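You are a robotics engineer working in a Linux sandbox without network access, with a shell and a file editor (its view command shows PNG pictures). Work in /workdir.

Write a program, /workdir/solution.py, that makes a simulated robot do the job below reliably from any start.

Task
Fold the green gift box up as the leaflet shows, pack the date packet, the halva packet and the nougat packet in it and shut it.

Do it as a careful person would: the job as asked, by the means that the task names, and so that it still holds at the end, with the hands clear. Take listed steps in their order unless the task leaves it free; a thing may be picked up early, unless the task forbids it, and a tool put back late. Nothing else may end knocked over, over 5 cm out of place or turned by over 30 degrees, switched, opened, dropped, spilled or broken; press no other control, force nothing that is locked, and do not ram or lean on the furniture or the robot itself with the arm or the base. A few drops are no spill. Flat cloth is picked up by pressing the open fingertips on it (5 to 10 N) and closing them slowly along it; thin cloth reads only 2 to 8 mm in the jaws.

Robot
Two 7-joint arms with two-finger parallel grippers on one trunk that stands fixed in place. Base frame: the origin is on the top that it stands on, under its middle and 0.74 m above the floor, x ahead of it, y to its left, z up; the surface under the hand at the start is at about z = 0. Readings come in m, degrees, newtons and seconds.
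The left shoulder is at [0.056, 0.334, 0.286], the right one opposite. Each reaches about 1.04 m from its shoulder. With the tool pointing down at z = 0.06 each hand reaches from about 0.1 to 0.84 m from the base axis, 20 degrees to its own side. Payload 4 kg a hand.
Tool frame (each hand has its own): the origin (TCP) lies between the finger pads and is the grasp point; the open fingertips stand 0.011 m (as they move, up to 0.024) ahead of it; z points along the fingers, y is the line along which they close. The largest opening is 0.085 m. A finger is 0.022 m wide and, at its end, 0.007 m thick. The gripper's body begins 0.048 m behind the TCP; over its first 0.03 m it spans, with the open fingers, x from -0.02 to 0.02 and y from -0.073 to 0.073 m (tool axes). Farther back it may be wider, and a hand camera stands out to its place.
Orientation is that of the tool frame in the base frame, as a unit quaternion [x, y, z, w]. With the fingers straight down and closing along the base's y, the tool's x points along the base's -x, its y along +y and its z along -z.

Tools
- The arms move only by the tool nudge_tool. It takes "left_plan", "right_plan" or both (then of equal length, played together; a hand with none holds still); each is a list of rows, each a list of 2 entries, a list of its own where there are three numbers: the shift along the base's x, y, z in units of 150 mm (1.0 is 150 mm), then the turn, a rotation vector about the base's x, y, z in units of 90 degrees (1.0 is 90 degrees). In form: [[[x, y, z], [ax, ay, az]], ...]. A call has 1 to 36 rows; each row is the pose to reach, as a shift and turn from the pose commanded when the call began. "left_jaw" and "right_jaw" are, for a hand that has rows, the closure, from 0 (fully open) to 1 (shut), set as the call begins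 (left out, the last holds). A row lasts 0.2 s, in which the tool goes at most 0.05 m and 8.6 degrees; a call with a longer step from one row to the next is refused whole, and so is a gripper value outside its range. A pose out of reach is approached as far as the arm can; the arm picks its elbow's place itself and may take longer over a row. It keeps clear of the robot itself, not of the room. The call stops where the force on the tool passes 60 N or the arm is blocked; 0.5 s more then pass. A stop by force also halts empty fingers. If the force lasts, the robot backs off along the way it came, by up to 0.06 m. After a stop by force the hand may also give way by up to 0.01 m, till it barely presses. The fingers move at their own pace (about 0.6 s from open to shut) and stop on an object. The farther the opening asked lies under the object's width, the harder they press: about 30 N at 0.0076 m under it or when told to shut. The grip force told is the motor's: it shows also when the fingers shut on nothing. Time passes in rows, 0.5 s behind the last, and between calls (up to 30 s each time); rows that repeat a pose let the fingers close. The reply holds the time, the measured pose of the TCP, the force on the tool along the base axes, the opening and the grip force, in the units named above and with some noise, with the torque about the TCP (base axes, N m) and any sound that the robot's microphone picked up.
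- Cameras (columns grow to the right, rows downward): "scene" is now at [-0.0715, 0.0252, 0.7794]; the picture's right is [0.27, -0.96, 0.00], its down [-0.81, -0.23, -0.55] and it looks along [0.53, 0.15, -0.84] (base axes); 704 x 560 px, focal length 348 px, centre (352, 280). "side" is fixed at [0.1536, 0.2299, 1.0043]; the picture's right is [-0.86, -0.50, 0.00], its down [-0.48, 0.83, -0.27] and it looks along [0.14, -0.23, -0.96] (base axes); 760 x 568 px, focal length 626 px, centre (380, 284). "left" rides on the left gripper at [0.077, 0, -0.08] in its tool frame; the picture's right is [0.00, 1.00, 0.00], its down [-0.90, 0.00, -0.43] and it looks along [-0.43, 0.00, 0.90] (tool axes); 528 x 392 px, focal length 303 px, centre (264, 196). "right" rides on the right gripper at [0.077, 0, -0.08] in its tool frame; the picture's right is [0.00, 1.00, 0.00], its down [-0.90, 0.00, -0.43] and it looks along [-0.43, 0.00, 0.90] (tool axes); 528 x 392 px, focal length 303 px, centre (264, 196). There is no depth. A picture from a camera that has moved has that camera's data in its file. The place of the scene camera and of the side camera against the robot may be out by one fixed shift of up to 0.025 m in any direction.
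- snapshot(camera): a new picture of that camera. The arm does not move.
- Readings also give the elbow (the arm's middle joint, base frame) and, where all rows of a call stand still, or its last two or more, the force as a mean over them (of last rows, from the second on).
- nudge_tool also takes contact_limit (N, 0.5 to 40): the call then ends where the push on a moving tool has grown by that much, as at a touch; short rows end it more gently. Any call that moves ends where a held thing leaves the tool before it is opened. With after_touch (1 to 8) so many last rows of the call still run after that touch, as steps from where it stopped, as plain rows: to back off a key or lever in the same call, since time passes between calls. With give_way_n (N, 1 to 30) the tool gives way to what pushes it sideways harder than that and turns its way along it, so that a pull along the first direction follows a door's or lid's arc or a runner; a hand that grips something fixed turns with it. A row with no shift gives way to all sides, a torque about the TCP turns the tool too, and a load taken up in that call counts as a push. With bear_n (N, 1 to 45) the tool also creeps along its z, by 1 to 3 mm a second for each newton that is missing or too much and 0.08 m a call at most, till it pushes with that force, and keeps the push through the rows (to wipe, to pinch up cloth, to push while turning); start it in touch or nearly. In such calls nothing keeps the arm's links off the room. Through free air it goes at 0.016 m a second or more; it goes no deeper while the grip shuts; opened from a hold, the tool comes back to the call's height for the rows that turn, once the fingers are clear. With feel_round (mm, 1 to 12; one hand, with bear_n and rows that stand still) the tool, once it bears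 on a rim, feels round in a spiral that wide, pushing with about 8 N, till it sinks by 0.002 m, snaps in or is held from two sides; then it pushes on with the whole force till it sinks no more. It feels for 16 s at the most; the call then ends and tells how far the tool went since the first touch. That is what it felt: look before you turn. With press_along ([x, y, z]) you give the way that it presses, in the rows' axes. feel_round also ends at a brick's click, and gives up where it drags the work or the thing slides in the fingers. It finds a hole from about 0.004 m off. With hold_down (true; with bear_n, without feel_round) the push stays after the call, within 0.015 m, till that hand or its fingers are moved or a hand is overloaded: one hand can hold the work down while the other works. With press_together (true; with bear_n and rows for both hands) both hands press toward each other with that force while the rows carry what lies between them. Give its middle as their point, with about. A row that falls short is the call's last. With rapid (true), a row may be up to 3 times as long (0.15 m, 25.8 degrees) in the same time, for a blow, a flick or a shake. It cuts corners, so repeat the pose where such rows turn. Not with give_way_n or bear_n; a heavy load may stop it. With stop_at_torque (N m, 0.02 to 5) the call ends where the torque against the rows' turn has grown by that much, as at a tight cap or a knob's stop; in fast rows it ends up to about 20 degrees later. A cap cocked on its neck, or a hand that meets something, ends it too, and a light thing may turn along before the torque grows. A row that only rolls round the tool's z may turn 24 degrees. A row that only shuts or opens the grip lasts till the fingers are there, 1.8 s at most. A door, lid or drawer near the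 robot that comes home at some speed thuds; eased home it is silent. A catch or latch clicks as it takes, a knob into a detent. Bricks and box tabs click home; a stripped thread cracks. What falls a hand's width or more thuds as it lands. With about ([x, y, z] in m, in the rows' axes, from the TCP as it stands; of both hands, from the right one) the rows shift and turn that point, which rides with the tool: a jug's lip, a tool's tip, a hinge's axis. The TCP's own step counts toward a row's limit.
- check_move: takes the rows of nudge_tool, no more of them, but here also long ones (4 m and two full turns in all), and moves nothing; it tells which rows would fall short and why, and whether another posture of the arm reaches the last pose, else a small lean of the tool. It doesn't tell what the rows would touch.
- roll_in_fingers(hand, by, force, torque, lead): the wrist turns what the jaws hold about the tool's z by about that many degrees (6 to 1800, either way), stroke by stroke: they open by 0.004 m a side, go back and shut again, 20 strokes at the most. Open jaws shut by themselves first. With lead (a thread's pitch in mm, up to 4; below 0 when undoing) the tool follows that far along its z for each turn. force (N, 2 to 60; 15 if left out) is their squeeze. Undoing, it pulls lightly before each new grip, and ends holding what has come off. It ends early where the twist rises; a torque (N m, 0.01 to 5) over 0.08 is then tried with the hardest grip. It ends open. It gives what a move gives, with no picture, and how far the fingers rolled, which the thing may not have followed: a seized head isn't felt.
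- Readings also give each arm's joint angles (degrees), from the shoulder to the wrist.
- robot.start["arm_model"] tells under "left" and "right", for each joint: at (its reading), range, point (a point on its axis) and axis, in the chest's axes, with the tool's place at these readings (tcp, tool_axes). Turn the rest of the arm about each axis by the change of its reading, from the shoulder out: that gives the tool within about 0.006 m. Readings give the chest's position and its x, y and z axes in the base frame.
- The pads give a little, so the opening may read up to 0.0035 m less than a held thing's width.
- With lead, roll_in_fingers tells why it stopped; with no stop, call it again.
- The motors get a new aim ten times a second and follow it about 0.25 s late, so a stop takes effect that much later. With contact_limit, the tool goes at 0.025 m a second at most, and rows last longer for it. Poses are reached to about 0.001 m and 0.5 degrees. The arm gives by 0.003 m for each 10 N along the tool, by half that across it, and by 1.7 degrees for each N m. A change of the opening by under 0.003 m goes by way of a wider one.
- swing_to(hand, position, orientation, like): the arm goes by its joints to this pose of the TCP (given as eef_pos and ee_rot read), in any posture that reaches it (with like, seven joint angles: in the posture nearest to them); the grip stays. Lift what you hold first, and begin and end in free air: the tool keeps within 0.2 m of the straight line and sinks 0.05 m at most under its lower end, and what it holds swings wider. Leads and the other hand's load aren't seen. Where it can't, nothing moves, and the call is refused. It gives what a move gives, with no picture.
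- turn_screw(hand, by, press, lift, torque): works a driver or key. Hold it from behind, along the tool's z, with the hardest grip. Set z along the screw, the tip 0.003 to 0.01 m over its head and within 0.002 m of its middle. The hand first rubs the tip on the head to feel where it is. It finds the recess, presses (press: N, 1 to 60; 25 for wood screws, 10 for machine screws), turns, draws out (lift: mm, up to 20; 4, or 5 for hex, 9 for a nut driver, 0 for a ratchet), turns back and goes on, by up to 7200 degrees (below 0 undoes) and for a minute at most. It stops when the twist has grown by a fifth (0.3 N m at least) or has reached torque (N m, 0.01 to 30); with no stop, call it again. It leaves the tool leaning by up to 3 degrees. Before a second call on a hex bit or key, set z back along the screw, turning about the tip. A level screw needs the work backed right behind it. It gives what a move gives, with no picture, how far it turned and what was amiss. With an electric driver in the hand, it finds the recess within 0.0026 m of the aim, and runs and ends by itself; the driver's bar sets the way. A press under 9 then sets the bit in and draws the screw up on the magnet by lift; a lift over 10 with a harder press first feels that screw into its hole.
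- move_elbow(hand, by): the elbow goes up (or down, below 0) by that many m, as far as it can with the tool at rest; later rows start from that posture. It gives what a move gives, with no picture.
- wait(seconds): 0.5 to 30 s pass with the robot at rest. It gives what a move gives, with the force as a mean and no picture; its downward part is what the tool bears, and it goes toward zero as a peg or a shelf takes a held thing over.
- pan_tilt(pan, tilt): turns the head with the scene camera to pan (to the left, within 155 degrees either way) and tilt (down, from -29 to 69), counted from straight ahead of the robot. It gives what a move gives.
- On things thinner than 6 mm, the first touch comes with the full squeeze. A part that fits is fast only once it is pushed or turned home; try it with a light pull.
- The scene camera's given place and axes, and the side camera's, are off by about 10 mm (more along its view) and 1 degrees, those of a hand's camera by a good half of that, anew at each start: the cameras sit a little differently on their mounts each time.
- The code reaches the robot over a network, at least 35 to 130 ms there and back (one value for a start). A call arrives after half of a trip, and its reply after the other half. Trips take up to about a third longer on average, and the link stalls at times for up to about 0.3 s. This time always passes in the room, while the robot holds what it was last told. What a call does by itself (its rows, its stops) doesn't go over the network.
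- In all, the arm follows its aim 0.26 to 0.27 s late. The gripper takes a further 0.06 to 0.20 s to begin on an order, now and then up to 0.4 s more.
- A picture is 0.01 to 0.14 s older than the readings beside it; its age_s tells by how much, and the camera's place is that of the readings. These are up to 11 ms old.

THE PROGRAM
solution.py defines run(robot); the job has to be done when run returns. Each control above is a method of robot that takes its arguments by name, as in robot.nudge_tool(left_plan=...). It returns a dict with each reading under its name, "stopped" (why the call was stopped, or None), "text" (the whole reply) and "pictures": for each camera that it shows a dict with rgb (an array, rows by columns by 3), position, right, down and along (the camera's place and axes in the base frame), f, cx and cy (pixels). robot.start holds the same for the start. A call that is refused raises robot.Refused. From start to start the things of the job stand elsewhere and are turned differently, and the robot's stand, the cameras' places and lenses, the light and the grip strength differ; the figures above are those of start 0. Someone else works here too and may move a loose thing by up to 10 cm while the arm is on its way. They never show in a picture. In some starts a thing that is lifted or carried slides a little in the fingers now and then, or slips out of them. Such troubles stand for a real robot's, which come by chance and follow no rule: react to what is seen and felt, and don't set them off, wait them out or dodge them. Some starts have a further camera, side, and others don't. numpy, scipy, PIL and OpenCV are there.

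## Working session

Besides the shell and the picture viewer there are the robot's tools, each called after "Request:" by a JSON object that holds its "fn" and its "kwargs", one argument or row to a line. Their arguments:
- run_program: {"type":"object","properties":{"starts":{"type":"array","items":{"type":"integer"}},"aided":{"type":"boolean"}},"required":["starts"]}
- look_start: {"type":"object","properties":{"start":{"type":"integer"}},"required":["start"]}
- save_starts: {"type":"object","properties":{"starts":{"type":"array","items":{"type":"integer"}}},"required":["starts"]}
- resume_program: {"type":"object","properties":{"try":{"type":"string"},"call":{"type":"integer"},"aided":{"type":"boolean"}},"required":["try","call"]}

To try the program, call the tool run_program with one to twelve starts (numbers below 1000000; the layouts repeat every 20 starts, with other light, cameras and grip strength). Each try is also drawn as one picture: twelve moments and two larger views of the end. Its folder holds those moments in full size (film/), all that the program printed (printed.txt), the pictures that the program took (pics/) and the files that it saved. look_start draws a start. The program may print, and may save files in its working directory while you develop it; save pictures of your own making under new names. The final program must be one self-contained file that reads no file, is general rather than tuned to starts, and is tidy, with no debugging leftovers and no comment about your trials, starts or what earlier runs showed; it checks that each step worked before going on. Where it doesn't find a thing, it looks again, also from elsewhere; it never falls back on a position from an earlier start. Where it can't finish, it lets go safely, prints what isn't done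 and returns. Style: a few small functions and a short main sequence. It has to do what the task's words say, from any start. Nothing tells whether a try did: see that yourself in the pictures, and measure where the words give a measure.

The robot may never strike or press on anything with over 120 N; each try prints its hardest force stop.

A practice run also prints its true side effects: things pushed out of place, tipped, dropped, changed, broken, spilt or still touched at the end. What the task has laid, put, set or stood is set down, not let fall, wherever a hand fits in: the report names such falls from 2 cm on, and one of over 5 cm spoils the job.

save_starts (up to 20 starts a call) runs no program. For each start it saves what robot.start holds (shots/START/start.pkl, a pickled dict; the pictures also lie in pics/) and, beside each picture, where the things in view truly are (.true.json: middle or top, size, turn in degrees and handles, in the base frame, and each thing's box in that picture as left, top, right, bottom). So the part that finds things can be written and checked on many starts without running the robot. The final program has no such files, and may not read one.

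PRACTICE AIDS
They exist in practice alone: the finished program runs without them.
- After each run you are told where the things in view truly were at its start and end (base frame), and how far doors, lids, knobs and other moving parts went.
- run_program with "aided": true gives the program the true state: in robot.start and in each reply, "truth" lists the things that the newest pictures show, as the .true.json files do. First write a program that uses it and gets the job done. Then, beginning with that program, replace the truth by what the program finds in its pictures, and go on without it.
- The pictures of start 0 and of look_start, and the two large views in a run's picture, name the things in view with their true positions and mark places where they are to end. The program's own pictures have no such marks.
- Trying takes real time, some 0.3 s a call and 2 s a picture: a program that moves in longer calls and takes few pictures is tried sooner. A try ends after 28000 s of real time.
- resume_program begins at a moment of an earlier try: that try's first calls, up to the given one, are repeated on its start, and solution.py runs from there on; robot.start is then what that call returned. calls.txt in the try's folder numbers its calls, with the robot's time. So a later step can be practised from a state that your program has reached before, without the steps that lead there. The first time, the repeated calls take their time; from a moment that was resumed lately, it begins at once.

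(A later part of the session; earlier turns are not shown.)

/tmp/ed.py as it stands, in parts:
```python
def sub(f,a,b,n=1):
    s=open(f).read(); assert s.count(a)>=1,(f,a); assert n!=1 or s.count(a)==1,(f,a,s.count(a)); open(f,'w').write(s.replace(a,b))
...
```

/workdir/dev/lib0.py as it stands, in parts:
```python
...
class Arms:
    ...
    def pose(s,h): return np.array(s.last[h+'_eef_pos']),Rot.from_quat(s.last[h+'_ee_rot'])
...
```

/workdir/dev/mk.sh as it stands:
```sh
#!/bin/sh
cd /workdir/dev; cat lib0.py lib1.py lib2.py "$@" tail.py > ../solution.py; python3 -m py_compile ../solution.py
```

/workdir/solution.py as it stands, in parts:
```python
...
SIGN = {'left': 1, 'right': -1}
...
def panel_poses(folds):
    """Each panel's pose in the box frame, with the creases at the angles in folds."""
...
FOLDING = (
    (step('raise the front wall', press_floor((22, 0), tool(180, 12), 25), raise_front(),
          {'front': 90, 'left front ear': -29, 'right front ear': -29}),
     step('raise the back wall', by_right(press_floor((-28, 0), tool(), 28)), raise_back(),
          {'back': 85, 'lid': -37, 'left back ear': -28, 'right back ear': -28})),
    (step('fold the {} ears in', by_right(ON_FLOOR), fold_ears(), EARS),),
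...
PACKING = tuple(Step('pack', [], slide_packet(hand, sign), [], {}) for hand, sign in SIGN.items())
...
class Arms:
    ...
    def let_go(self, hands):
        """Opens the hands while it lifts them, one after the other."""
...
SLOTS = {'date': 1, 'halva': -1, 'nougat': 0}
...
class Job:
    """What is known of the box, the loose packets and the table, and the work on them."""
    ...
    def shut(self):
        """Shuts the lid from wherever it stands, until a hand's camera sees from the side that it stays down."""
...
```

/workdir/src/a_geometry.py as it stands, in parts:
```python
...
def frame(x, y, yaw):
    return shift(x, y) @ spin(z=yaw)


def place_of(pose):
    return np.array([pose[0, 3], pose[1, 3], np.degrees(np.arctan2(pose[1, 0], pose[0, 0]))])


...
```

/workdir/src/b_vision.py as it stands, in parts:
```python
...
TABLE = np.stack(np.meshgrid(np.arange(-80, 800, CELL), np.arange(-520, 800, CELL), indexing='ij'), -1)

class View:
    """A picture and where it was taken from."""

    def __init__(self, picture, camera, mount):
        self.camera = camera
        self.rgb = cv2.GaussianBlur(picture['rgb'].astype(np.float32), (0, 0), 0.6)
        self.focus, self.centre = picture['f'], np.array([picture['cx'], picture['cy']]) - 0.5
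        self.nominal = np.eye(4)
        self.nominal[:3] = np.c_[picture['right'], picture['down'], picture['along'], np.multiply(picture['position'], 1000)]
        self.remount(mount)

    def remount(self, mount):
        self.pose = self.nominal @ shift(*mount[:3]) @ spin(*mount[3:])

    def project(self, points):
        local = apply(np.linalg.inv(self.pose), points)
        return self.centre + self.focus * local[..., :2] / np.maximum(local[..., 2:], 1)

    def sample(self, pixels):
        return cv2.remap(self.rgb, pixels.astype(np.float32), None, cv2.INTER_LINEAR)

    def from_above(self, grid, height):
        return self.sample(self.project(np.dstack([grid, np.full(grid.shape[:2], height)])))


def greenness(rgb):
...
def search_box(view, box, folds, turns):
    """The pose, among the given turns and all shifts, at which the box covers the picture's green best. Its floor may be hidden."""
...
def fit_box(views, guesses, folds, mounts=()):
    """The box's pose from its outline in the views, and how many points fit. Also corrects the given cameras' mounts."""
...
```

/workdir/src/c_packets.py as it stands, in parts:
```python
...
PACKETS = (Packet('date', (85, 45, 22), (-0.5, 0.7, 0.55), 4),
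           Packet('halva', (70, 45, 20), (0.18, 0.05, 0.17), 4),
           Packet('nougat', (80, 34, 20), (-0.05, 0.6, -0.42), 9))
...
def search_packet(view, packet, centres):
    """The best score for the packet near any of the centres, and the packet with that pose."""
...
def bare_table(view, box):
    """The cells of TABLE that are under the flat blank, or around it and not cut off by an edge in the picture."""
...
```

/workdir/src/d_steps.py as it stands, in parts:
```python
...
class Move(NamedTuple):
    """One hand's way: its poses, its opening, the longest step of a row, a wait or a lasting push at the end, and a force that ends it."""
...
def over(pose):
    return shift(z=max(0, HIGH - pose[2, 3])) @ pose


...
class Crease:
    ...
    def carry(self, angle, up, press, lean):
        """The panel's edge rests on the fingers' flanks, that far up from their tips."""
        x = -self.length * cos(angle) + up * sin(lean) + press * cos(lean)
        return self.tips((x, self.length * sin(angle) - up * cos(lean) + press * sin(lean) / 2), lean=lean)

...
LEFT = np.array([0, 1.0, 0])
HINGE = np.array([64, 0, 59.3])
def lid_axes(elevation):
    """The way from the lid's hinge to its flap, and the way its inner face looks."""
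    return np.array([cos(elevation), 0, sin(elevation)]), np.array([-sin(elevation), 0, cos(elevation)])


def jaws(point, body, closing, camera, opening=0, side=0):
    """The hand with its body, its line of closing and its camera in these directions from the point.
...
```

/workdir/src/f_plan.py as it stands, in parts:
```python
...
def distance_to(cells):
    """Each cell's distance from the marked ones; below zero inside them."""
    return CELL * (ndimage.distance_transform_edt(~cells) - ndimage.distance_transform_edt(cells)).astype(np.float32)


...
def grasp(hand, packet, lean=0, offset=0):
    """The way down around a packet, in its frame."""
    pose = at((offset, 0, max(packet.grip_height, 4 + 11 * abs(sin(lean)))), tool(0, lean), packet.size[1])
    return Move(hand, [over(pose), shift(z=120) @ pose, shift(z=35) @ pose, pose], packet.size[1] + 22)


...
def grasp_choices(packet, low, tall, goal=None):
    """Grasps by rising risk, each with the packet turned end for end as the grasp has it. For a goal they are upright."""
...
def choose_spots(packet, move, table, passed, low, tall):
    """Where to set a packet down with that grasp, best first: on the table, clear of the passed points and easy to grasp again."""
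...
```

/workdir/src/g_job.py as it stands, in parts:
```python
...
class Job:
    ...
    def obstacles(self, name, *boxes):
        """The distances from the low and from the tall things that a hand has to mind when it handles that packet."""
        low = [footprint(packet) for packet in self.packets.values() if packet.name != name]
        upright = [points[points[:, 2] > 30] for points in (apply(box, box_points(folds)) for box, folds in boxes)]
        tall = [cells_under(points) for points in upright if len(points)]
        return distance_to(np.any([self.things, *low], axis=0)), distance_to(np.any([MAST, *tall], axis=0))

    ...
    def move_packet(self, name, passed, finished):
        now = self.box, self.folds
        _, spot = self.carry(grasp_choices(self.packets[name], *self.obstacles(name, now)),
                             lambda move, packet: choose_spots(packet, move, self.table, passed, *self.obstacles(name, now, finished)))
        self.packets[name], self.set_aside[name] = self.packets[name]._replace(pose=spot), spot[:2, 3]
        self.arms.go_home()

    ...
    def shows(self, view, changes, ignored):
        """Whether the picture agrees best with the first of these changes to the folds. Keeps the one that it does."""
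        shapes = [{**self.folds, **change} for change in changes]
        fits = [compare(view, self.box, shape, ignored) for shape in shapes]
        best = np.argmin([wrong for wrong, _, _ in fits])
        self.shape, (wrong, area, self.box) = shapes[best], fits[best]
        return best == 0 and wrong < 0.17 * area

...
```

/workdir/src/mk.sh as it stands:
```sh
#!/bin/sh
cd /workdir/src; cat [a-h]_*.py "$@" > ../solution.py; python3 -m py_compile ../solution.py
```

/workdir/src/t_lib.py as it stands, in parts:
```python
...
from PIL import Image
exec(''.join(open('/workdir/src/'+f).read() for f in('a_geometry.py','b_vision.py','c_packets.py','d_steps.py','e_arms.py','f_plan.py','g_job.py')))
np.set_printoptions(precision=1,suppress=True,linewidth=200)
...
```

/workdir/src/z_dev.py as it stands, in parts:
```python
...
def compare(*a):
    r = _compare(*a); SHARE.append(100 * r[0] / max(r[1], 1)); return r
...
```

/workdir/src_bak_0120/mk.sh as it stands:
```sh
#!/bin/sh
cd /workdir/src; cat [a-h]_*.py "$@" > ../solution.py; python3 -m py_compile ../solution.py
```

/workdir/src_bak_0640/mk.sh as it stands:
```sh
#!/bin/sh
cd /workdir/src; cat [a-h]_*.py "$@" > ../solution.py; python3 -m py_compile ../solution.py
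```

```bash
cd /workdir/src; cat > /tmp/e3.py <<'EOF'
exec(open('/tmp/ed.py').read())
sub('b_vision.py', '''class View:
''', '''def balanced(rgb):
    """The picture without its colour cast: its light parts, mostly the table, always get the same tint."""
    lightness = rgb.min(axis=2)
    light = np.median(rgb[lightness >= np.percentile(lightness, 70)], axis=0)
    return (rgb * (light[1] / light * (1.09, 1, 0.86))).astype(np.float32)


class View:
''')
sub('b_vision.py', "cv2.GaussianBlur(picture['rgb'].astype(np.float32), (0, 0), 0.6)", "cv2.GaussianBlur(balanced(picture['rgb']), (0, 0), 0.6)")
sub('g_job.py', """        best = np.argmin([wrong for wrong, _, _ in fits])
""", """        best = np.argmin([wrong - 0.005 * area * (k == 0) for k, (wrong, area, _) in enumerate(fits)])
""")
sub('g_job.py', "Whether the picture agrees best with the first of these changes to the folds. Keeps the one that it does.", "Keeps that change to the folds which the picture agrees with best. Returns whether it is the first one.")
EOF
python3 /tmp/e3.py; ./mk.sh z_dev.py; cat > /tmp/chk.py <<'EOF'
import os; os.chdir('/workdir/src'); exec(open('t_lib.py').read())
part=int(sys.argv[1])
for d in sorted(glob.glob('/workdir/shots/5??'))[part::2]:
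    S=pickle.load(open(d+'/start.pkl','rb')); T=json.load(open(d+'/pics/000_scene.true.json'))
    T={x['name']:x for x in (T if isinstance(T,list) else T.get('things',T))}
    t=T['green gift box']; box=frame(t['centre'][0]*1000,t['centre'][1]*1000,t['yaw']+90)
    v=View(S['pictures']['scene'],'scene',np.zeros(6)); g=search_box(v,np.eye(4),{},range(-180,180,3)); b,c=fit_box([v],[g],{})
    w,a,_=compare(v,b,{},np.False_)
    centres=TABLE[::2,::2][distance_to(bare_table(v,b))[::2,::2]<50]; o=''
    for p in PACKETS:
        s,q=search_packet(v,p,centres); t=T.get(p.name+' packet')
        o+=' %s %.2f %3.0f'%(p.name[0],s,np.linalg.norm(q.pose[:2,3]-np.multiply(t['centre'][:2],1000)) if t else -1)
    print(os.path.basename(d),place_of(np.linalg.inv(b)@box).round(),c,'%.1f%%'%(100*w/a),o,flush=True)
EOF
(python3 /tmp/chk.py 0 > /tmp/c0.txt & python3 /tmp/chk.py 1 > /tmp/c1.txt; wait); sort /tmp/c0.txt /tmp/c1.txt
```

```text
500 [-1. 25.  1.] 360 0.5%  d 0.89  30 h 0.78  29 n 0.84  22
501 [-1.  4. -1.] 134 4.9%  d 0.86  14 h 0.82  22 n 0.78  10
502 [10. -4.  0.] 312 2.8%  d 0.87  19 h 0.71  16 n 0.68  13
503 [-0. -1.  0.] 359 1.5%  d 0.74   9 h 0.73   2 n 0.81   1
504 [ 1. -4.  1.] 359 0.8%  d 0.84   8 h 0.82   9 n 0.67   4
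505 [ -9. -23.   1.] 168 2.4%  d 0.83  30 h 0.79  20 n 0.86  13
506 [-8. 10. -1.] 321 0.3%  d 0.83   7 h 0.66  18 n 0.45 369
507 [ 6. -4.  0.] 193 0.5%  d 0.87   6 h 0.72   2 n 0.44 534
508 [ 3. 15.  1.] 326 0.4%  d 0.82  18 h 0.69  22 n 0.84  20
509 [-8.  3. -0.] 349 1.4%  d 0.81   7 h 0.67   9 n 0.85   8
510 [-10.   9.   0.] 361 0.6%  d 0.86  19 h 0.70  13 n 0.74  10
511 [-7. 18.  0.] 360 0.3%  d 0.84  22 h 0.65  23 n 0.69  14
512 [-2. 10. -0.] 139 4.9%  d 0.86   9 h 0.76  19 n 0.64   6
513 [2. 2. 1.] 343 0.4%  d 0.87   5 h 0.82   7 n 0.61   4
514 [-14. -33.   0.] 159 3.1%  d 0.54 909 h 0.79  38 n 0.74  28
515 [ -4. -19.   1.] 135 7.7%  d 0.72  16 h 0.77  14 n 0.78   1
516 [-18.  -1.  -1.] 185 0.8%  d 0.56  25 h 0.66  29 n 0.75  17
517 [-7.  8. -0.] 243 0.3%  d 0.87   8 h 0.71  15 n 0.84  15
518 [-20.  -9.  -0.] 347 0.3%  d 0.87  21 h 0.79  26 n 0.81  25
519 [11. 15.  0.] 161 3.3%  d 0.81   3 h 0.77  16 n 0.71  23
520 [-3. -9. -0.] 366 0.2%  d 0.84  10 h 0.76  11 n 0.88   9
521 [-25.   3.  -0.] 200 0.3%  d 0.73  28 h 0.74  34 n 0.83  23
522 [-12.  -7.  -0.] 237 0.3%  d 0.86  16 h 0.74  15 n 0.68  11
523 [-14.   7.  -0.] 351 0.8%  d 0.71  11 h 0.77  17 n 0.82  16
524 [ 3. -6. -0.] 176 1.0%  d 0.85   5 h 0.64   5 n 0.64   9
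525 [-9. 27. -0.] 154 2.5%  d 0.80  26 h 0.71  34 n 0.81  25
526 [-9.  9.  2.] 327 0.3%  d 0.84  17 h 0.75  17 n 0.60   4
527 [-22.   8.   2.] 123 14.2%  d 0.65  55 h 0.42 535 n 0.77  20
528 [ 6. -5.  0.] 293 0.3%  d 0.86   9 h 0.82   5 n 0.85   8
529 [-12.  28.  -1.] 129 5.1%  d 0.84  29 h 0.61  20 n 0.86  32
530 [-23. -16.  -0.] 173 3.1%  d 0.86  45 h 0.74  30 n 0.85  25
531 [  3. -10.  -1.] 366 0.4%  d 0.87  16 h 0.80  13 n 0.70   7
532 [18. -1.  0.] 349 0.4%  d 0.88  23 h 0.72  22 n 0.58  19
533 [-6.  1. -1.] 251 0.5%  d 0.86   8 h 0.68  15 n 0.44 427
534 [-2. 10.  0.] 352 1.3%  d 0.84  18 h 0.86   9 n 0.81   9
535 [-5. -4.  0.] 203 0.7%  d 0.86   8 h 0.76  10 n 0.85   4
536 [ 3. -5. -0.] 233 0.3%  d 0.88  11 h 0.77   5 n 0.81   7
537 [ 3. -1. -0.] 342 0.2%  d 0.87   6 h 0.72   3 n 0.83   1
538 [-10.  -4.  -0.] 363 0.2%  d 0.84   8 h 0.70  13 n 0.71  12
539 [-16. -10.  -0.] 175 2.1%  d 0.82  31 h 0.72  28 n 0.68  14
```

```bash
cd /workdir/src; ./mk.sh; awk 'length>130 {print FILENAME": "FNR": "$0}' [a-h]_*.py; python3 - <<'EOF'
import ast,re
s=open('/workdir/solution.py').read(); t=ast.parse(s)
names=set()
for n in ast.walk(t):
    if isinstance(n,(ast.FunctionDef,ast.ClassDef)): names.add(n.name)
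for n in t.body:
    if isinstance(n,ast.Assign):
        for x in ast.walk(n.targets[0]):
            if isinstance(x,ast.Name): names.add(x.id)
    if isinstance(n,(ast.Import,ast.ImportFrom)): names|={a.asname or a.name for a in n.names}
print([n for n in names if len(re.findall(r'\b'+n+r'\b',s))<2])
print(re.findall(r'.*(?:print|open\(|#(?! ---)).*',s))
EOF
```

```text
b_vision.py: 66:     """The pose, among the given turns and all shifts, at which the box covers the picture's green best. Its floor may be hidden."""
d_steps.py: 10:     """One hand's way: its poses, its opening, the longest step of a row, a wait or a lasting push at the end, and a force that ends it."""
d_steps.py: 291:         return jaws(HINGE + 165 * lid_axes(elevation)[0] + (out - 24) * body - gap * closing - 35 * LEFT, body, closing, LEFT, 60, -1)
d_steps.py: 350:         return [Move('right', [over(pose), pose], 26), Move('right', [pose] * 4, 0)], [Move('right', [pose] * 3 + [over(pose)], 26)]
d_steps.py: 360:     return [Move(hand, poses[:1] * 4, SHUT), Move(hand, poses[1:2], step=15), Move(hand, poses[2:4], step=4), Move(hand, poses[4:])]
d_steps.py: 418: LID_SHAPES = [{'lid': lid, 'flap': flap} for lid, flap in ((95, 90), (85, 90), (74, 90), (60, 55), (46, 55), (30, 55), (5, 55), (-37, 53))]
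e_arms.py: 54:             self.aims.update({hand: self.pose(hand) if stop or 'bear_n' in options else pose for hand, pose in zip(paths, rows[done - 1])})
f_plan.py: 93:     sides = [apply(pose, along_outline(np.array([(x, y, 0) for x, y in PANELS[name][3]]), 8)[0]) for name, pose in panel_poses(folds).items()]
f_plan.py: 204:     """A carried packet's poses from above the start to above the end. It goes round the mast and the lid, and turns in the open."""
f_plan.py: 224:             cost = risk([move], pose[None], low, tall)[0] + (abs(lean) + abs(offset)) / 60 - SIGN[hand] * (pose[1, 3] - 100) / 2000
f_plan.py: 232:     """Where to set a packet down with that grasp, best first: on the table, clear of the passed points and easy to grasp again."""
g_job.py: 171:                              lambda move, packet: choose_spots(packet, move, self.table, passed, *self.obstacles(name, now, finished)))
g_job.py: 221:         """Does a step of the leaflet, and again if it was cut short or the picture or the tabs' silence shows that it did not take."""
['run', 'from_above']
['    with_print = ndimage.binary_fill_holes(ndimage.binary_closing(card, iterations=3))', '    return ndimage.binary_opening(np.where(covered, (green < 0) & ~with_print, card) & ~ignored).sum(), covered.sum(), box', 'def footprint(packet):', '        away = distance_to(footprint(packet))', '        blocking += [packet.name for packet in free if room(distance_to(footprint(packet)), np.eye(4)[None], points)[0] < 5]', '        low = [footprint(packet) for packet in self.packets.values() if packet.name != name]', "        print(f'{trouble}; trying again')", "        print('The box is folded, packed and shut.')", '        print(f\'Stopped: {trouble}. Not done: {", ".join(name for name, _ in work)}.\')']
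```

```bash
cd /workdir/src; cat > /tmp/e4.py <<'EOF'
exec(open('/tmp/ed.py').read())
sub('b_vision.py', '''
    def from_above(self, grid, height):
        return self.sample(self.project(np.dstack([grid, np.full(grid.shape[:2], height)])))
''', '')
sub('b_vision.py', "The pose, among the given turns and all shifts, at which the box covers the picture's green best. Its floor may be hidden.", "The pose, among these turns and all shifts, at which the box covers the green best. Its floor may be hidden.")
sub('d_steps.py', "One hand's way: its poses, its opening, the longest step of a row, a wait or a lasting push at the end, and a force that ends it.", "One hand's poses and opening, the longest step of a row, a wait or a lasting push at the end, and a force limit.")
sub('d_steps.py', "        return jaws(HINGE + 165 * lid_axes(elevation)[0] + (out - 24) * body - gap * closing - 35 * LEFT, body, closing, LEFT, 60, -1)",
"        point = HINGE + 165 * lid_axes(elevation)[0] + (out - 24) * body - gap * closing - 35 * LEFT\n        return jaws(point, body, closing, LEFT, 60, -1)")
sub('d_steps.py', "        return [Move('right', [over(pose), pose], 26), Move('right', [pose] * 4, 0)], [Move('right', [pose] * 3 + [over(pose)], 26)]",
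"        grip = [Move('right', [over(pose), pose], 26), Move('right', [pose] * 4, 0)]\n        return grip, [Move('right', [pose] * 3 + [over(pose)], 26)]")
sub('d_steps.py', "Move(hand, poses[1:2], step=15), Move(hand, poses[2:4], step=4), Move(hand, poses[4:])]", "Move(hand, poses[1:2], step=15),\n            Move(hand, poses[2:4], step=4), Move(hand, poses[4:])]")
sub('d_steps.py', "LID_SHAPES = [{'lid': lid, 'flap': flap} for lid, flap in", "LID_SHAPES = [{'lid': lid, 'flap': flap}\n              for lid, flap in")
sub('e_arms.py', "            self.aims.update({hand: self.pose(hand) if stop or 'bear_n' in options else pose for hand, pose in zip(paths, rows[done - 1])})",
"            self.aims.update(zip(paths, map(self.pose, paths) if stop or 'bear_n' in options else rows[done - 1]))")
sub('f_plan.py', "8)[0]) for name, pose in panel_poses(folds).items()]", "8)[0])\n             for name, pose in panel_poses(folds).items()]")
sub('f_plan.py', "A carried packet's poses from above the start to above the end. It goes round the mast and the lid, and turns in the open.", "A carried packet's poses from above the start to above the end: round the mast and the lid, turning in the open.")
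sub('f_plan.py', " + (abs(lean) + abs(offset)) / 60 - SIGN[hand] * (pose[1, 3] - 100) / 2000", " + (abs(lean) + abs(offset)) / 60\n            cost -= SIGN[hand] * (pose[1, 3] - 100) / 2000")
sub('f_plan.py', "Where to set a packet down with that grasp, best first: on the table, clear of the passed points and easy to grasp again.", "Where to set a packet down with that grasp, best first: on the table, clear of the passed points, easy to grasp.")
sub('g_job.py', """        _, spot = self.carry(grasp_choices(self.packets[name], *self.obstacles(name, now)),
                             lambda move, packet: choose_spots(packet, move, self.table, passed, *self.obstacles(name, now, finished)))
""", """        low, tall = self.obstacles(name, now, finished)
        _, spot = self.carry(grasp_choices(self.packets[name], *self.obstacles(name, now)),
                             lambda move, packet: choose_spots(packet, move, self.table, passed, low, tall))
""")
sub('g_job.py', "Does a step of the leaflet, and again if it was cut short or the picture or the tabs' silence shows that it did not take.", "Does a step of the leaflet, and again if it was cut short, the tabs did not click or the picture does not show it.")
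EOF
python3 /tmp/e4.py; ./mk.sh; awk 'length>130' ../solution.py | wc -l; cat h_main.py; python3 lv.py 074_start130 350 372 | cut -c1-160; grep -l "not in the fingers" ../runs/*/printed.txt
```

```text
0


def run(robot):
    job, stages = Job(robot), FOLDING + (PACKING,)
    work = [('look at the table', job.survey)]
    for number, stage in enumerate(FOLDING):
        work += [(step.name, partial(job.fold, step, (stage[k:], *stages[number + 1:]))) for k, step in enumerate(stage)]
    work += [(f'pack the {name} packet', partial(job.pack, name)) for name in SLOTS] + [('shut the lid', job.shut)]
    try:
        while work:
            work[0][1]()
            del work[0]
        print('The box is folded, packed and shut.')
    except (Trouble, robot.Refused) as trouble:
        print(f'Stopped: {trouble}. Not done: {", ".join(name for name, _ in work)}.')
        job.arms.let_go(SIGN)
350 snaps None 
#### 350 t881 pack halva: (319 148 -19) e  () c4
351 snaps None 
352 check None every row is in reach
353 nudge 886.6 j56 L(350 520 250) o4 R(155 -44 150) o56 
354 snaps None 
355 nudge 888.0 R(154 -44 67) o56 
356 nudge 890.1 R(154 -43 32) o56 
357 nudge 891.7 j25 L(350 520 250) o4 R(154 -43 32) o34 
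#### grip nougat right
358 nudge 893.2 R(154 -42 124) o25 
359 nudge 894.0 j19 L(350 520 250) o18 R(154 -42 123) o25 stopped in row 1 (right hand): the held thing left the tool the commanded pose is now the measured one
360 nudge 895.4 j19 L(350 519 269) o18 R(154 -42 123) o25 
361 nudge 896.9 j48 L(348 521 249) o48 R(154 -42 123) o25 
362 nudge 898.8 j40 L(348 521 250) o48 R(153 -42 145) o40 
363 nudge 901.4 j70 L(348 521 250) o48 R(152 -41 247) o70 
364 nudge 902.3 
365 nudge 905.4 L(350 521 249) o48 R(331 -253 251) o70 
366 swing 906.3 
367 swing 907.4 R(330 -250 250) o70 
#### recovered
368 snaps None 
369 snaps None 
370 check None every row is in reach
371 nudge 912.6 j56 L(350 520 250) o48 R(157 -22 150) o56 
372 snaps None 
../runs/041_start0/printed.txt
../runs/044_start13/printed.txt
../runs/044_start17/printed.txt
../runs/063_start48/printed.txt
../runs/065_start64/printed.txt
../runs/065_start68/printed.txt
../runs/071_start101/printed.txt
../runs/071_start117/printed.txt
../runs/074_start130/printed.txt
```

```bash
cd /workdir/src; cat > h_main.py <<'EOF'


def tasks(job):
    """The parts of the job in their order, each with its name."""
    stages = FOLDING + (PACKING,)
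    yield 'look at the table', job.survey
    for number, stage in enumerate(FOLDING):
        for k, step in enumerate(stage):
            yield step.name, partial(job.fold, step, (stage[k:], *stages[number + 1:]))
    for name in SLOTS:
        yield f'pack the {name} packet', partial(job.pack, name)
    yield 'shut the lid', job.shut


def run(robot):
    job = Job(robot)
    to_do = dict(tasks(job))
    try:
        for name, task in list(to_do.items()):
            task()
            del to_do[name]
        print('The box is folded, packed and shut.')
    except (Trouble, robot.Refused) as trouble:
        print(f'Stopped: {trouble}. Not done: {", ".join(to_do)}.')
        job.arms.let_go(SIGN)
EOF
./mk.sh; cd ..; python3 -c "
import solution as s, pickle
class R: start=pickle.load(open('shots/500/start.pkl','rb'))
print(list(dict(s.tasks(s.Job(R)))))"; grep -c "pickle\|Spy" solution.py; md5sum solution.py
```

```text
['look at the table', 'raise the front wall', 'raise the back wall', 'fold the left ears in', 'fold the right ears in', 'fold the right side', 'fold the left side', 'fold the left wing', 'fold the right wing', 'fold the flap', 'pack the date packet', 'pack the halva packet', 'pack the nougat packet', 'shut the lid']
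0
8643606d674d17a5f55520b8091dbbb5  solution.py
```

Request:
{"fn": "run_program", "kwargs": {
  "starts": [106,107,112,116,118]
}}

```text
start 106: the program ran to its end; ended at 1006 s after 447 calls; force stops 0; side effects: none; picture: runs/077_start106/film.png
truly, at the start (base frame, m): green gift box middle [0.326, 0.113, 0.002], turned -88.0 degrees; date packet middle [0.452, 0.323, 0.011], turned 161.0 degrees; green gift box inside top [0.33, 0.113, 0.003], turned -88.0 degrees; halva packet middle [0.545, -0.107, 0.01], turned 88.0 degrees; nougat packet middle [0.109, 0.021, 0.01], turned -61.0 degrees; green gift box right wall top middle [0.331, -0.047, 0.002], turned to 0.0 degrees (shut 90.0, open 0.0); green gift box right outer wall middle [0.33, -0.014, 0.002], turned to -0.0 degrees (shut 90.0, open 0.0); green gift box right back ear middle [0.417, -0.005, 0.002], turned to 0.0 degrees (shut 90.0, open 0.0); green gift box right inner wall middle [0.332, -0.078, 0.002], turned to 0.0 degrees (shut 90.0, open 0.0); green gift box left lid wing middle [0.499, 0.227, 0.002], turned to 0.0 degrees (shut 90.0, open 0.0); green gift box left back ear middle [0.409, 0.237, 0.002], turned to 0.0 degrees (shut 90.0, open 0.0); green gift box left inner wall middle [0.32, 0.305, 0.002], turned to 0.0 degrees (shut 90.0, open 0.0); green gift box right front ear middle [0.243, -0.011, 0.002], turned to -0.0 degrees (shut 90.0, open 0.0); green gift box right lid wing middle [0.505, 0.01, 0.002], turned to 0.0 degrees (shut 90.0, open 0.0); green gift box left wall top middle [0.321, 0.273, 0.002], turned to 0.0 degrees (shut 90.0, open 0.0); green gift box back wall middle [0.414, 0.116, 0.002], turned to -0.0 degrees (shut 90.0, open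 0.0)
truly, at the end (base frame, m): green gift box middle [0.359, 0.057, 0.002], turned -101.0 degrees; date packet middle [0.378, 0.107, 0.014], turned -11.0 degrees; green gift box inside top [0.363, 0.056, 0.003], turned -101.0 degrees; nougat packet middle [0.368, 0.052, 0.013], turned -12.0 degrees; tea glass middle [0.42, -0.28, 0.038], turned 0.0 degrees; wooden handle bar middle [0.335, -0.2, 0.007], turned 0.0 degrees; tea glass middle [0.422, -0.36, 0.038], turned 0.0 degrees; tea glass middle [0.5, -0.285, 0.038], turned 0.0 degrees; wooden tea carrier middle [0.29, -0.405, 0.065], turned -90.0 degrees; green gift box right wall top middle [0.341, -0.036, 0.06], turned to 83.5 degrees (shut 90.0, open 0.0); brass thumb nut middle [0.495, -0.205, 0.007], turned 0.0 degrees; tea glass middle [0.502, -0.365, 0.038], turned 0.0 degrees; tea glass middle [0.42, -0.44, 0.038], turned 0.0 degrees; green gift box right outer wall middle [0.34, -0.04, 0.031], turned to 89.5 degrees (shut 90.0, open 0.0); green gift box right back ear middle [0.376, -0.043, 0.031], turned to 89.5 degrees (shut 90.0, open 0.0); green gift box right lid wing middle [0.349, -0.029, 0.036], turned to 90.6 degrees (shut 90.0, open 0.0)
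truly, parts that move: green gift box right wall top turns from 90 (shut) to 0 (open) degrees: 0 at the start, 0 to 90.2 on the way, 83.5 at the end; green gift box right outer wall turns from 90 (shut) to 0 (open) degrees: -0 at the start, -0 to 90.5 on the way, 89.5 at the end; green gift box right back ear turns from 90 (shut) to 0 (open) degrees: 0 at the start, -37.3 to 158.4 on the way, 89.5 at the end; green gift box right inner wall turns from 90 (shut) to 0 (open) degrees: 0 at the start, 0 to 99 on the way, 95.7 at the end; green gift box left lid wing turns from 90 (shut) to 0 (open) degrees: 0 at the start, -0.3 to 157 on the way, 93.1 at the end; green gift box left back ear turns from 90 (shut) to 0 (open) degrees: 0 at the start, -37.3 to 157.5 on the way, 89.5 at the end; green gift box left inner wall turns from 90 (shut) to 0 (open) degrees: 0 at the start, 0 to 98.1 on the way, 89.1 at the end; green gift box right front ear turns from 90 (shut) to 0 (open) degrees: -0 at the start, -50.5 to 153 on the way, 89.5 at the end
The box is folded, packed and shut.

start 107: the program ran to its end; ended at 959 s after 415 calls; force stops 0; side effects: none; picture: runs/077_start107/film.png
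truly, at the start (base frame, m): green gift box middle [0.347, 0.102, 0.002], turned -58.0 degrees; date packet middle [0.532, 0.375, 0.011], turned 76.0 degrees; green gift box inside top [0.35, 0.104, 0.003], turned -58.0 degrees; halva packet middle [0.56, -0.041, 0.01], turned -131.0 degrees; nougat packet middle [0.099, 0.102, 0.01], turned -4.0 degrees; green gift box right outer wall middle [0.414, -0.007, 0.002], turned to -0.0 degrees (shut 90.0, open 0.0); green gift box right front ear middle [0.337, -0.047, 0.002], turned to -0.0 degrees (shut 90.0, open 0.0); green gift box right wall top middle [0.431, -0.034, 0.002], turned to 0.0 degrees (shut 90.0, open 0.0); green gift box right inner wall middle [0.448, -0.061, 0.002], turned to 0.0 degrees (shut 90.0, open 0.0); green gift box right back ear middle [0.484, 0.044, 0.002], turned to 0.0 degrees (shut 90.0, open 0.0); green gift box front wall middle [0.272, 0.055, 0.002], turned to 0.0 degrees (shut 90.0, open 0.0); green gift box back wall middle [0.422, 0.148, 0.002], turned to -0.0 degrees (shut 90.0, open 0.0); wooden handle bar middle [0.335, -0.15, 0.007], turned 0.0 degrees; green gift box left lid wing middle [0.439, 0.286, 0.002], turned to 0.0 degrees (shut 90.0, open 0.0); brass thumb nut middle [0.495, -0.155, 0.007], turned 0.0 degrees; green gift box right lid wing middle [0.553, 0.102, 0.002], turned to 0.0 degrees (shut 90.0, open 0.0)
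truly, at the end (base frame, m): green gift box middle [0.33, 0.12, 0.002], turned -108.0 degrees; date packet middle [0.354, 0.17, 0.014], turned -17.0 degrees; green gift box inside top [0.334, 0.119, 0.003], turned -108.0 degrees; halva packet middle [0.323, 0.069, 0.013], turned -18.0 degrees; nougat packet middle [0.337, 0.116, 0.013], turned -18.0 degrees; tea glass middle [0.42, -0.23, 0.038], turned 0.0 degrees; tea glass middle [0.422, -0.31, 0.038], turned 0.0 degrees; wooden tea carrier middle [0.29, -0.355, 0.065], turned -90.0 degrees; wooden handle bar middle [0.335, -0.15, 0.007], turned 0.0 degrees; tea glass middle [0.42, -0.39, 0.038], turned 0.0 degrees; tea glass middle [0.5, -0.235, 0.038], turned 0.0 degrees; tea glass middle [0.502, -0.315, 0.038], turned 0.0 degrees; brass thumb nut middle [0.495, -0.155, 0.007], turned 0.0 degrees; tea glass middle [0.5, -0.395, 0.038], turned 0.0 degrees; green gift box right wall top middle [0.301, 0.03, 0.06], turned to 88.0 degrees (shut 90.0, open 0.0); green gift box right back ear middle [0.335, 0.019, 0.031], turned to 89.5 degrees (shut 90.0, open 0.0)
truly, parts that move: green gift box right outer wall turns from 90 (shut) to 0 (open) degrees: -0 at the start, -0 to 90.4 on the way, 89.5 at the end; green gift box right front ear turns from 90 (shut) to 0 (open) degrees: -0 at the start, -56.5 to 154.6 on the way, 89.5 at the end; green gift box right wall top turns from 90 (shut) to 0 (open) degrees: 0 at the start, 0 to 99 on the way, 88 at the end; green gift box right inner wall turns from 90 (shut) to 0 (open) degrees: 0 at the start, 0 to 109.2 on the way, 91.3 at the end; green gift box right back ear turns from 90 (shut) to 0 (open) degrees: 0 at the start, -52.2 to 156.5 on the way, 89.5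 at the end; green gift box front wall turns from 90 (shut) to 0 (open) degrees: 0 at the start, 0 to 154.2 on the way, 90.1 at the end; green gift box back wall turns from 90 (shut) to 0 (open) degrees: -0 at the start, -0 to 152.9 on the way, 85.5 at the end; green gift box left lid wing turns from 90 (shut) to 0 (open) degrees: 0 at the start, -0.6 to 155.8 on the way, 91.9 at the end
The box is folded, packed and shut.

start 112: the program ran to its end; ended at 970 s after 438 calls; force stops 0; side effects: none; picture: runs/077_start112/film.png
truly, at the start (base frame, m): green gift box middle [0.315, 0.125, 0.002], turned -89.0 degrees; date packet middle [0.535, 0.292, 0.011], turned -35.0 degrees; green gift box inside top [0.319, 0.125, 0.003], turned -89.0 degrees; halva packet middle [0.517, -0.131, 0.01], turned -180.0 degrees; nougat packet middle [0.112, -0.018, 0.01], turned 16.0 degrees; green gift box right back ear middle [0.404, 0.005, 0.002], turned to 0.0 degrees (shut 90.0, open 0.0); green gift box right lid wing middle [0.492, 0.019, 0.002], turned to 0.0 degrees (shut 90.0, open 0.0); brass thumb nut middle [0.495, -0.205, 0.007], turned 0.0 degrees; green gift box right inner wall middle [0.318, -0.066, 0.002], turned to 0.0 degrees (shut 90.0, open 0.0); green gift box right wall top middle [0.317, -0.035, 0.002], turned to 0.0 degrees (shut 90.0, open 0.0); green gift box left lid wing middle [0.489, 0.236, 0.002], turned to 0.0 degrees (shut 90.0, open 0.0); tea glass middle [0.42, -0.28, 0.038], turned 0.0 degrees; wooden handle bar middle [0.335, -0.2, 0.007], turned 0.0 degrees; tea glass middle [0.5, -0.285, 0.038], turned 0.0 degrees; green gift box left back ear middle [0.4, 0.247, 0.002], turned to 0.0 degrees (shut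 90.0, open 0.0); green gift box right outer wall middle [0.317, -0.002, 0.002], turned to -0.0 degrees (shut 90.0, open 0.0)
truly, at the end (base frame, m): green gift box middle [0.345, 0.097, 0.002], turned -108.0 degrees; date packet middle [0.365, 0.149, 0.014], turned 163.0 degrees; green gift box inside top [0.348, 0.096, 0.003], turned -108.0 degrees; halva packet middle [0.332, 0.049, 0.013], turned -19.0 degrees; nougat packet middle [0.348, 0.095, 0.013], turned 162.0 degrees; tea glass middle [0.42, -0.28, 0.038], turned 0.0 degrees; wooden handle bar middle [0.335, -0.2, 0.007], turned 0.0 degrees; tea glass middle [0.422, -0.36, 0.038], turned 0.0 degrees; tea glass middle [0.5, -0.285, 0.038], turned 0.0 degrees; wooden tea carrier middle [0.29, -0.405, 0.065], turned -90.0 degrees; brass thumb nut middle [0.495, -0.205, 0.007], turned 0.0 degrees; tea glass middle [0.502, -0.365, 0.038], turned 0.0 degrees; tea glass middle [0.42, -0.44, 0.038], turned 0.0 degrees; green gift box right wall top middle [0.316, 0.006, 0.06], turned to 77.0 degrees (shut 90.0, open 0.0); green gift box right back ear middle [0.349, -0.004, 0.031], turned to 89.5 degrees (shut 90.0, open 0.0); green gift box right outer wall middle [0.315, 0.003, 0.031], turned to 89.6 degrees (shut 90.0, open 0.0)
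truly, parts that move: green gift box right back ear turns from 90 (shut) to 0 (open) degrees: 0 at the start, -42 to 156.8 on the way, 89.5 at the end; green gift box right lid wing turns from 90 (shut) to 0 (open) degrees: 0 at the start, -0.2 to 159 on the way, 94.5 at the end; green gift box right inner wall turns from 90 (shut) to 0 (open) degrees: 0 at the start, 0 to 105.8 on the way, 102.1 at the end; green gift box right wall top turns from 90 (shut) to 0 (open) degrees: 0 at the start, 0 to 79.8 on the way, 77 at the end; green gift box left lid wing turns from 90 (shut) to 0 (open) degrees: 0 at the start, 0 to 157.4 on the way, 93.9 at the end; green gift box left back ear turns from 90 (shut) to 0 (open) degrees: 0 at the start, -42 to 157.3 on the way, 89.5 at the end; green gift box right outer wall turns from 90 (shut) to 0 (open) degrees: -0 at the start, -0 to 90.4 on the way, 89.6 at the end; green gift box left inner wall turns from 90 (shut) to 0 (open) degrees: 0 at the start, 0 to 104.2 on the way, 90.1 at the end
The box is folded, packed and shut.

start 116: the program ran to its end; ended at 935 s after 420 calls; force stops 0; side effects: none; picture: runs/077_start116/film.png
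truly, at the start (base frame, m): green gift box middle [0.297, 0.141, 0.002], turned -99.0 degrees; date packet middle [0.477, 0.322, 0.011], turned 157.0 degrees; green gift box inside top [0.301, 0.14, 0.003], turned -99.0 degrees; halva packet middle [0.465, -0.127, 0.01], turned 126.0 degrees; nougat packet middle [0.137, -0.078, 0.01], turned 40.0 degrees; green gift box right lid wing middle [0.454, 0.007, 0.002], turned to 0.0 degrees (shut 90.0, open 0.0); green gift box right back ear middle [0.364, 0.008, 0.002], turned to 0.0 degrees (shut 90.0, open 0.0); brass thumb nut middle [0.495, -0.205, 0.007], turned 0.0 degrees; green gift box lid middle [0.47, 0.114, 0.002], turned to -0.0 degrees (shut 90.0, open 0.0); wooden handle bar middle [0.335, -0.2, 0.007], turned 0.0 degrees; green gift box tuck flap middle [0.551, 0.101, 0.002], turned to -0.0 degrees (shut 90.0, open 0.0); tea glass middle [0.42, -0.28, 0.038], turned 0.0 degrees; green gift box right wall top middle [0.273, -0.017, 0.002], turned to 0.0 degrees (shut 90.0, open 0.0); green gift box right inner wall middle [0.268, -0.049, 0.002], turned to 0.0 degrees (shut 90.0, open 0.0); green gift box right outer wall middle [0.278, 0.015, 0.002], turned to -0.0 degrees (shut 90.0, open 0.0); tea glass middle [0.5, -0.285, 0.038], turned 0.0 degrees
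truly, at the end (base frame, m): green gift box middle [0.319, 0.068, 0.002], turned -99.0 degrees; date packet middle [0.333, 0.116, 0.014], turned 172.0 degrees; green gift box inside top [0.323, 0.067, 0.003], turned -99.0 degrees; halva packet middle [0.319, 0.024, 0.013], turned -10.0 degrees; nougat packet middle [0.326, 0.064, 0.013], turned -8.0 degrees; tea glass middle [0.42, -0.28, 0.038], turned 0.0 degrees; wooden handle bar middle [0.335, -0.2, 0.007], turned 0.0 degrees; tea glass middle [0.422, -0.36, 0.038], turned 0.0 degrees; tea glass middle [0.5, -0.285, 0.038], turned 0.0 degrees; wooden tea carrier middle [0.29, -0.405, 0.065], turned -90.0 degrees; green gift box right wall top middle [0.305, -0.027, 0.06], turned to 91.0 degrees (shut 90.0, open 0.0); brass thumb nut middle [0.495, -0.205, 0.007], turned 0.0 degrees; tea glass middle [0.502, -0.365, 0.038], turned 0.0 degrees; tea glass middle [0.42, -0.44, 0.038], turned 0.0 degrees; green gift box right back ear middle [0.339, -0.032, 0.031], turned to 89.5 degrees (shut 90.0, open 0.0); green gift box right outer wall middle [0.304, -0.03, 0.031], turned to 89.5 degrees (shut 90.0, open 0.0)
truly, parts that move: green gift box right lid wing turns from 90 (shut) to 0 (open) degrees: 0 at the start, -0.6 to 153.8 on the way, 91.3 at the end; green gift box right back ear turns from 90 (shut) to 0 (open) degrees: 0 at the start, -54.8 to 158.1 on the way, 89.5 at the end; green gift box lid turns from 90 (shut) to 0 (open) degrees: -0 at the start, -74 to 95.6 on the way, 95.6 at the end; green gift box tuck flap turns from 90 (shut) to 0 (open) degrees: -0 at the start, -0 to 111.6 on the way, 83.4 at the end; green gift box right wall top turns from 90 (shut) to 0 (open) degrees: 0 at the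 start, 0 to 98.9 on the way, 91 at the end; green gift box right inner wall turns from 90 (shut) to 0 (open) degrees: 0 at the start, 0 to 95.8 on the way, 88.3 at the end; green gift box right outer wall turns from 90 (shut) to 0 (open) degrees: -0 at the start, -0 to 90.4 on the way, 89.5 at the end; green gift box left inner wall turns from 90 (shut) to 0 (open) degrees: 0 at the start, 0 to 109.5 on the way, 88.6 at the end
something is under the halva packet; trying again
The box is folded, packed and shut.

start 118: the program ran to its end; ended at 1138 s after 488 calls; force stops 0; side effects: none; picture: runs/077_start118/film.png
truly, at the start (base frame, m): green gift box middle [0.262, 0.147, 0.002], turned -62.0 degrees; date packet middle [0.489, 0.378, 0.011], turned 0.0 degrees; green gift box inside top [0.266, 0.149, 0.003], turned -62.0 degrees; halva packet middle [0.485, -0.01, 0.01], turned -5.0 degrees; nougat packet middle [0.45, -0.085, 0.01], turned -12.0 degrees; green gift box right inner wall middle [0.351, -0.022, 0.002], turned to 0.0 degrees (shut 90.0, open 0.0); green gift box left lid wing middle [0.368, 0.325, 0.002], turned to 0.0 degrees (shut 90.0, open 0.0); green gift box right wall top middle [0.337, 0.006, 0.002], turned to 0.0 degrees (shut 90.0, open 0.0); green gift box tuck flap middle [0.49, 0.267, 0.002], turned to -0.0 degrees (shut 90.0, open 0.0); green gift box right outer wall middle [0.322, 0.034, 0.002], turned to -0.0 degrees (shut 90.0, open 0.0); green gift box lid middle [0.417, 0.228, 0.002], turned to -0.0 degrees (shut 90.0, open 0.0); green gift box right back ear middle [0.395, 0.08, 0.002], turned to 0.0 degrees (shut 90.0, open 0.0); wooden handle bar middle [0.335, -0.15, 0.007], turned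 0.0 degrees; green gift box right front ear middle [0.242, 0.0, 0.002], turned to -0.0 degrees (shut 90.0, open 0.0); green gift box left back ear middle [0.283, 0.295, 0.002], turned to 0.0 degrees (shut 90.0, open 0.0); green gift box back wall middle [0.341, 0.188, 0.002], turned to -0.0 degrees (shut 90.0, open 0.0)
truly, at the end (base frame, m): green gift box middle [0.328, 0.117, 0.002], turned -108.0 degrees; green gift box inside top [0.332, 0.116, 0.003], turned -108.0 degrees; halva packet middle [0.318, 0.07, 0.013], turned 160.0 degrees; nougat packet middle [0.336, 0.113, 0.013], turned 162.0 degrees; tea glass middle [0.42, -0.23, 0.038], turned 0.0 degrees; tea glass middle [0.422, -0.31, 0.038], turned 0.0 degrees; wooden tea carrier middle [0.29, -0.355, 0.065], turned -90.0 degrees; wooden handle bar middle [0.335, -0.15, 0.007], turned 0.0 degrees; tea glass middle [0.42, -0.39, 0.038], turned 0.0 degrees; tea glass middle [0.5, -0.235, 0.038], turned 0.0 degrees; tea glass middle [0.502, -0.315, 0.038], turned 0.0 degrees; brass thumb nut middle [0.495, -0.155, 0.007], turned 0.0 degrees; tea glass middle [0.5, -0.395, 0.038], turned 0.0 degrees; green gift box right wall top middle [0.299, 0.026, 0.06], turned to 87.9 degrees (shut 90.0, open 0.0); green gift box right back ear middle [0.333, 0.015, 0.032], turned to 89.5 degrees (shut 90.0, open 0.0); green gift box right outer wall middle [0.298, 0.023, 0.031], turned to 89.5 degrees (shut 90.0, open 0.0)
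truly, parts that move: green gift box right inner wall turns from 90 (shut) to 0 (open) degrees: 0 at the start, 0 to 107.5 on the way, 91.4 at the end; green gift box left lid wing turns from 90 (shut) to 0 (open) degrees: 0 at the start, -0.3 to 155.9 on the way, 92.5 at the end; green gift box right wall top turns from 90 (shut) to 0 (open) degrees: 0 at the start, 0 to 98.8 on the way, 87.9 at the end; green gift box tuck flap turns from 90 (shut) to 0 (open) degrees: -0 at the start, -0 to 113.2 on the way, 81.4 at the end; green gift box right outer wall turns from 90 (shut) to 0 (open) degrees: -0 at the start, -0 to 90.5 on the way, 89.5 at the end; green gift box lid turns from 90 (shut) to 0 (open) degrees: -0 at the start, -74 to 97.5 on the way, 97.4 at the end; green gift box right back ear turns from 90 (shut) to 0 (open) degrees: 0 at the start, -52.7 to 156.8 on the way, 89.5 at the end; green gift box right front ear turns from 90 (shut) to 0 (open) degrees: -0 at the start, -53.5 to 155.7 on the way, 89.5 at the end
The box is folded, packed and shut.
```

```bash
cd /workdir; ls; md5sum solution.py; wc -l solution.py; ls runs 2>/dev/null | tail -20; cat /tmp/ends.py
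```

```text
__pycache__
dev
pics
runs
shots
solution.py
src
src_bak_0120
src_bak_0640
start0
v
8643606d674d17a5f55520b8091dbbb5  solution.py
1408 solution.py
070_start93
071_start100
071_start101
071_start109
071_start110
071_start114
071_start117
072_start110
073_start110
074_start102
074_start103
074_start104
074_start105
074_start130
074_start134
077_start106
077_start107
077_start112
077_start116
077_start118
import sys,glob
from PIL import Image, ImageDraw
rs=sys.argv[1:]; W=400; H=297; c=3
o=Image.new('RGB',(W*c,H*((len(rs)+c-1)//c)))
for k,r in enumerate(rs):
    f=sorted(glob.glob(f'/workdir/runs/{r}/pics/*_right.png'))[-1]
    im=Image.open(f).convert('RGB').resize((W,H)); ImageDraw.Draw(im).text((4,4),r,fill=(255,255,0)); o.paste(im,(W*(k%c),H*(k//c)))
o.save('/workdir/v/a.png')
```

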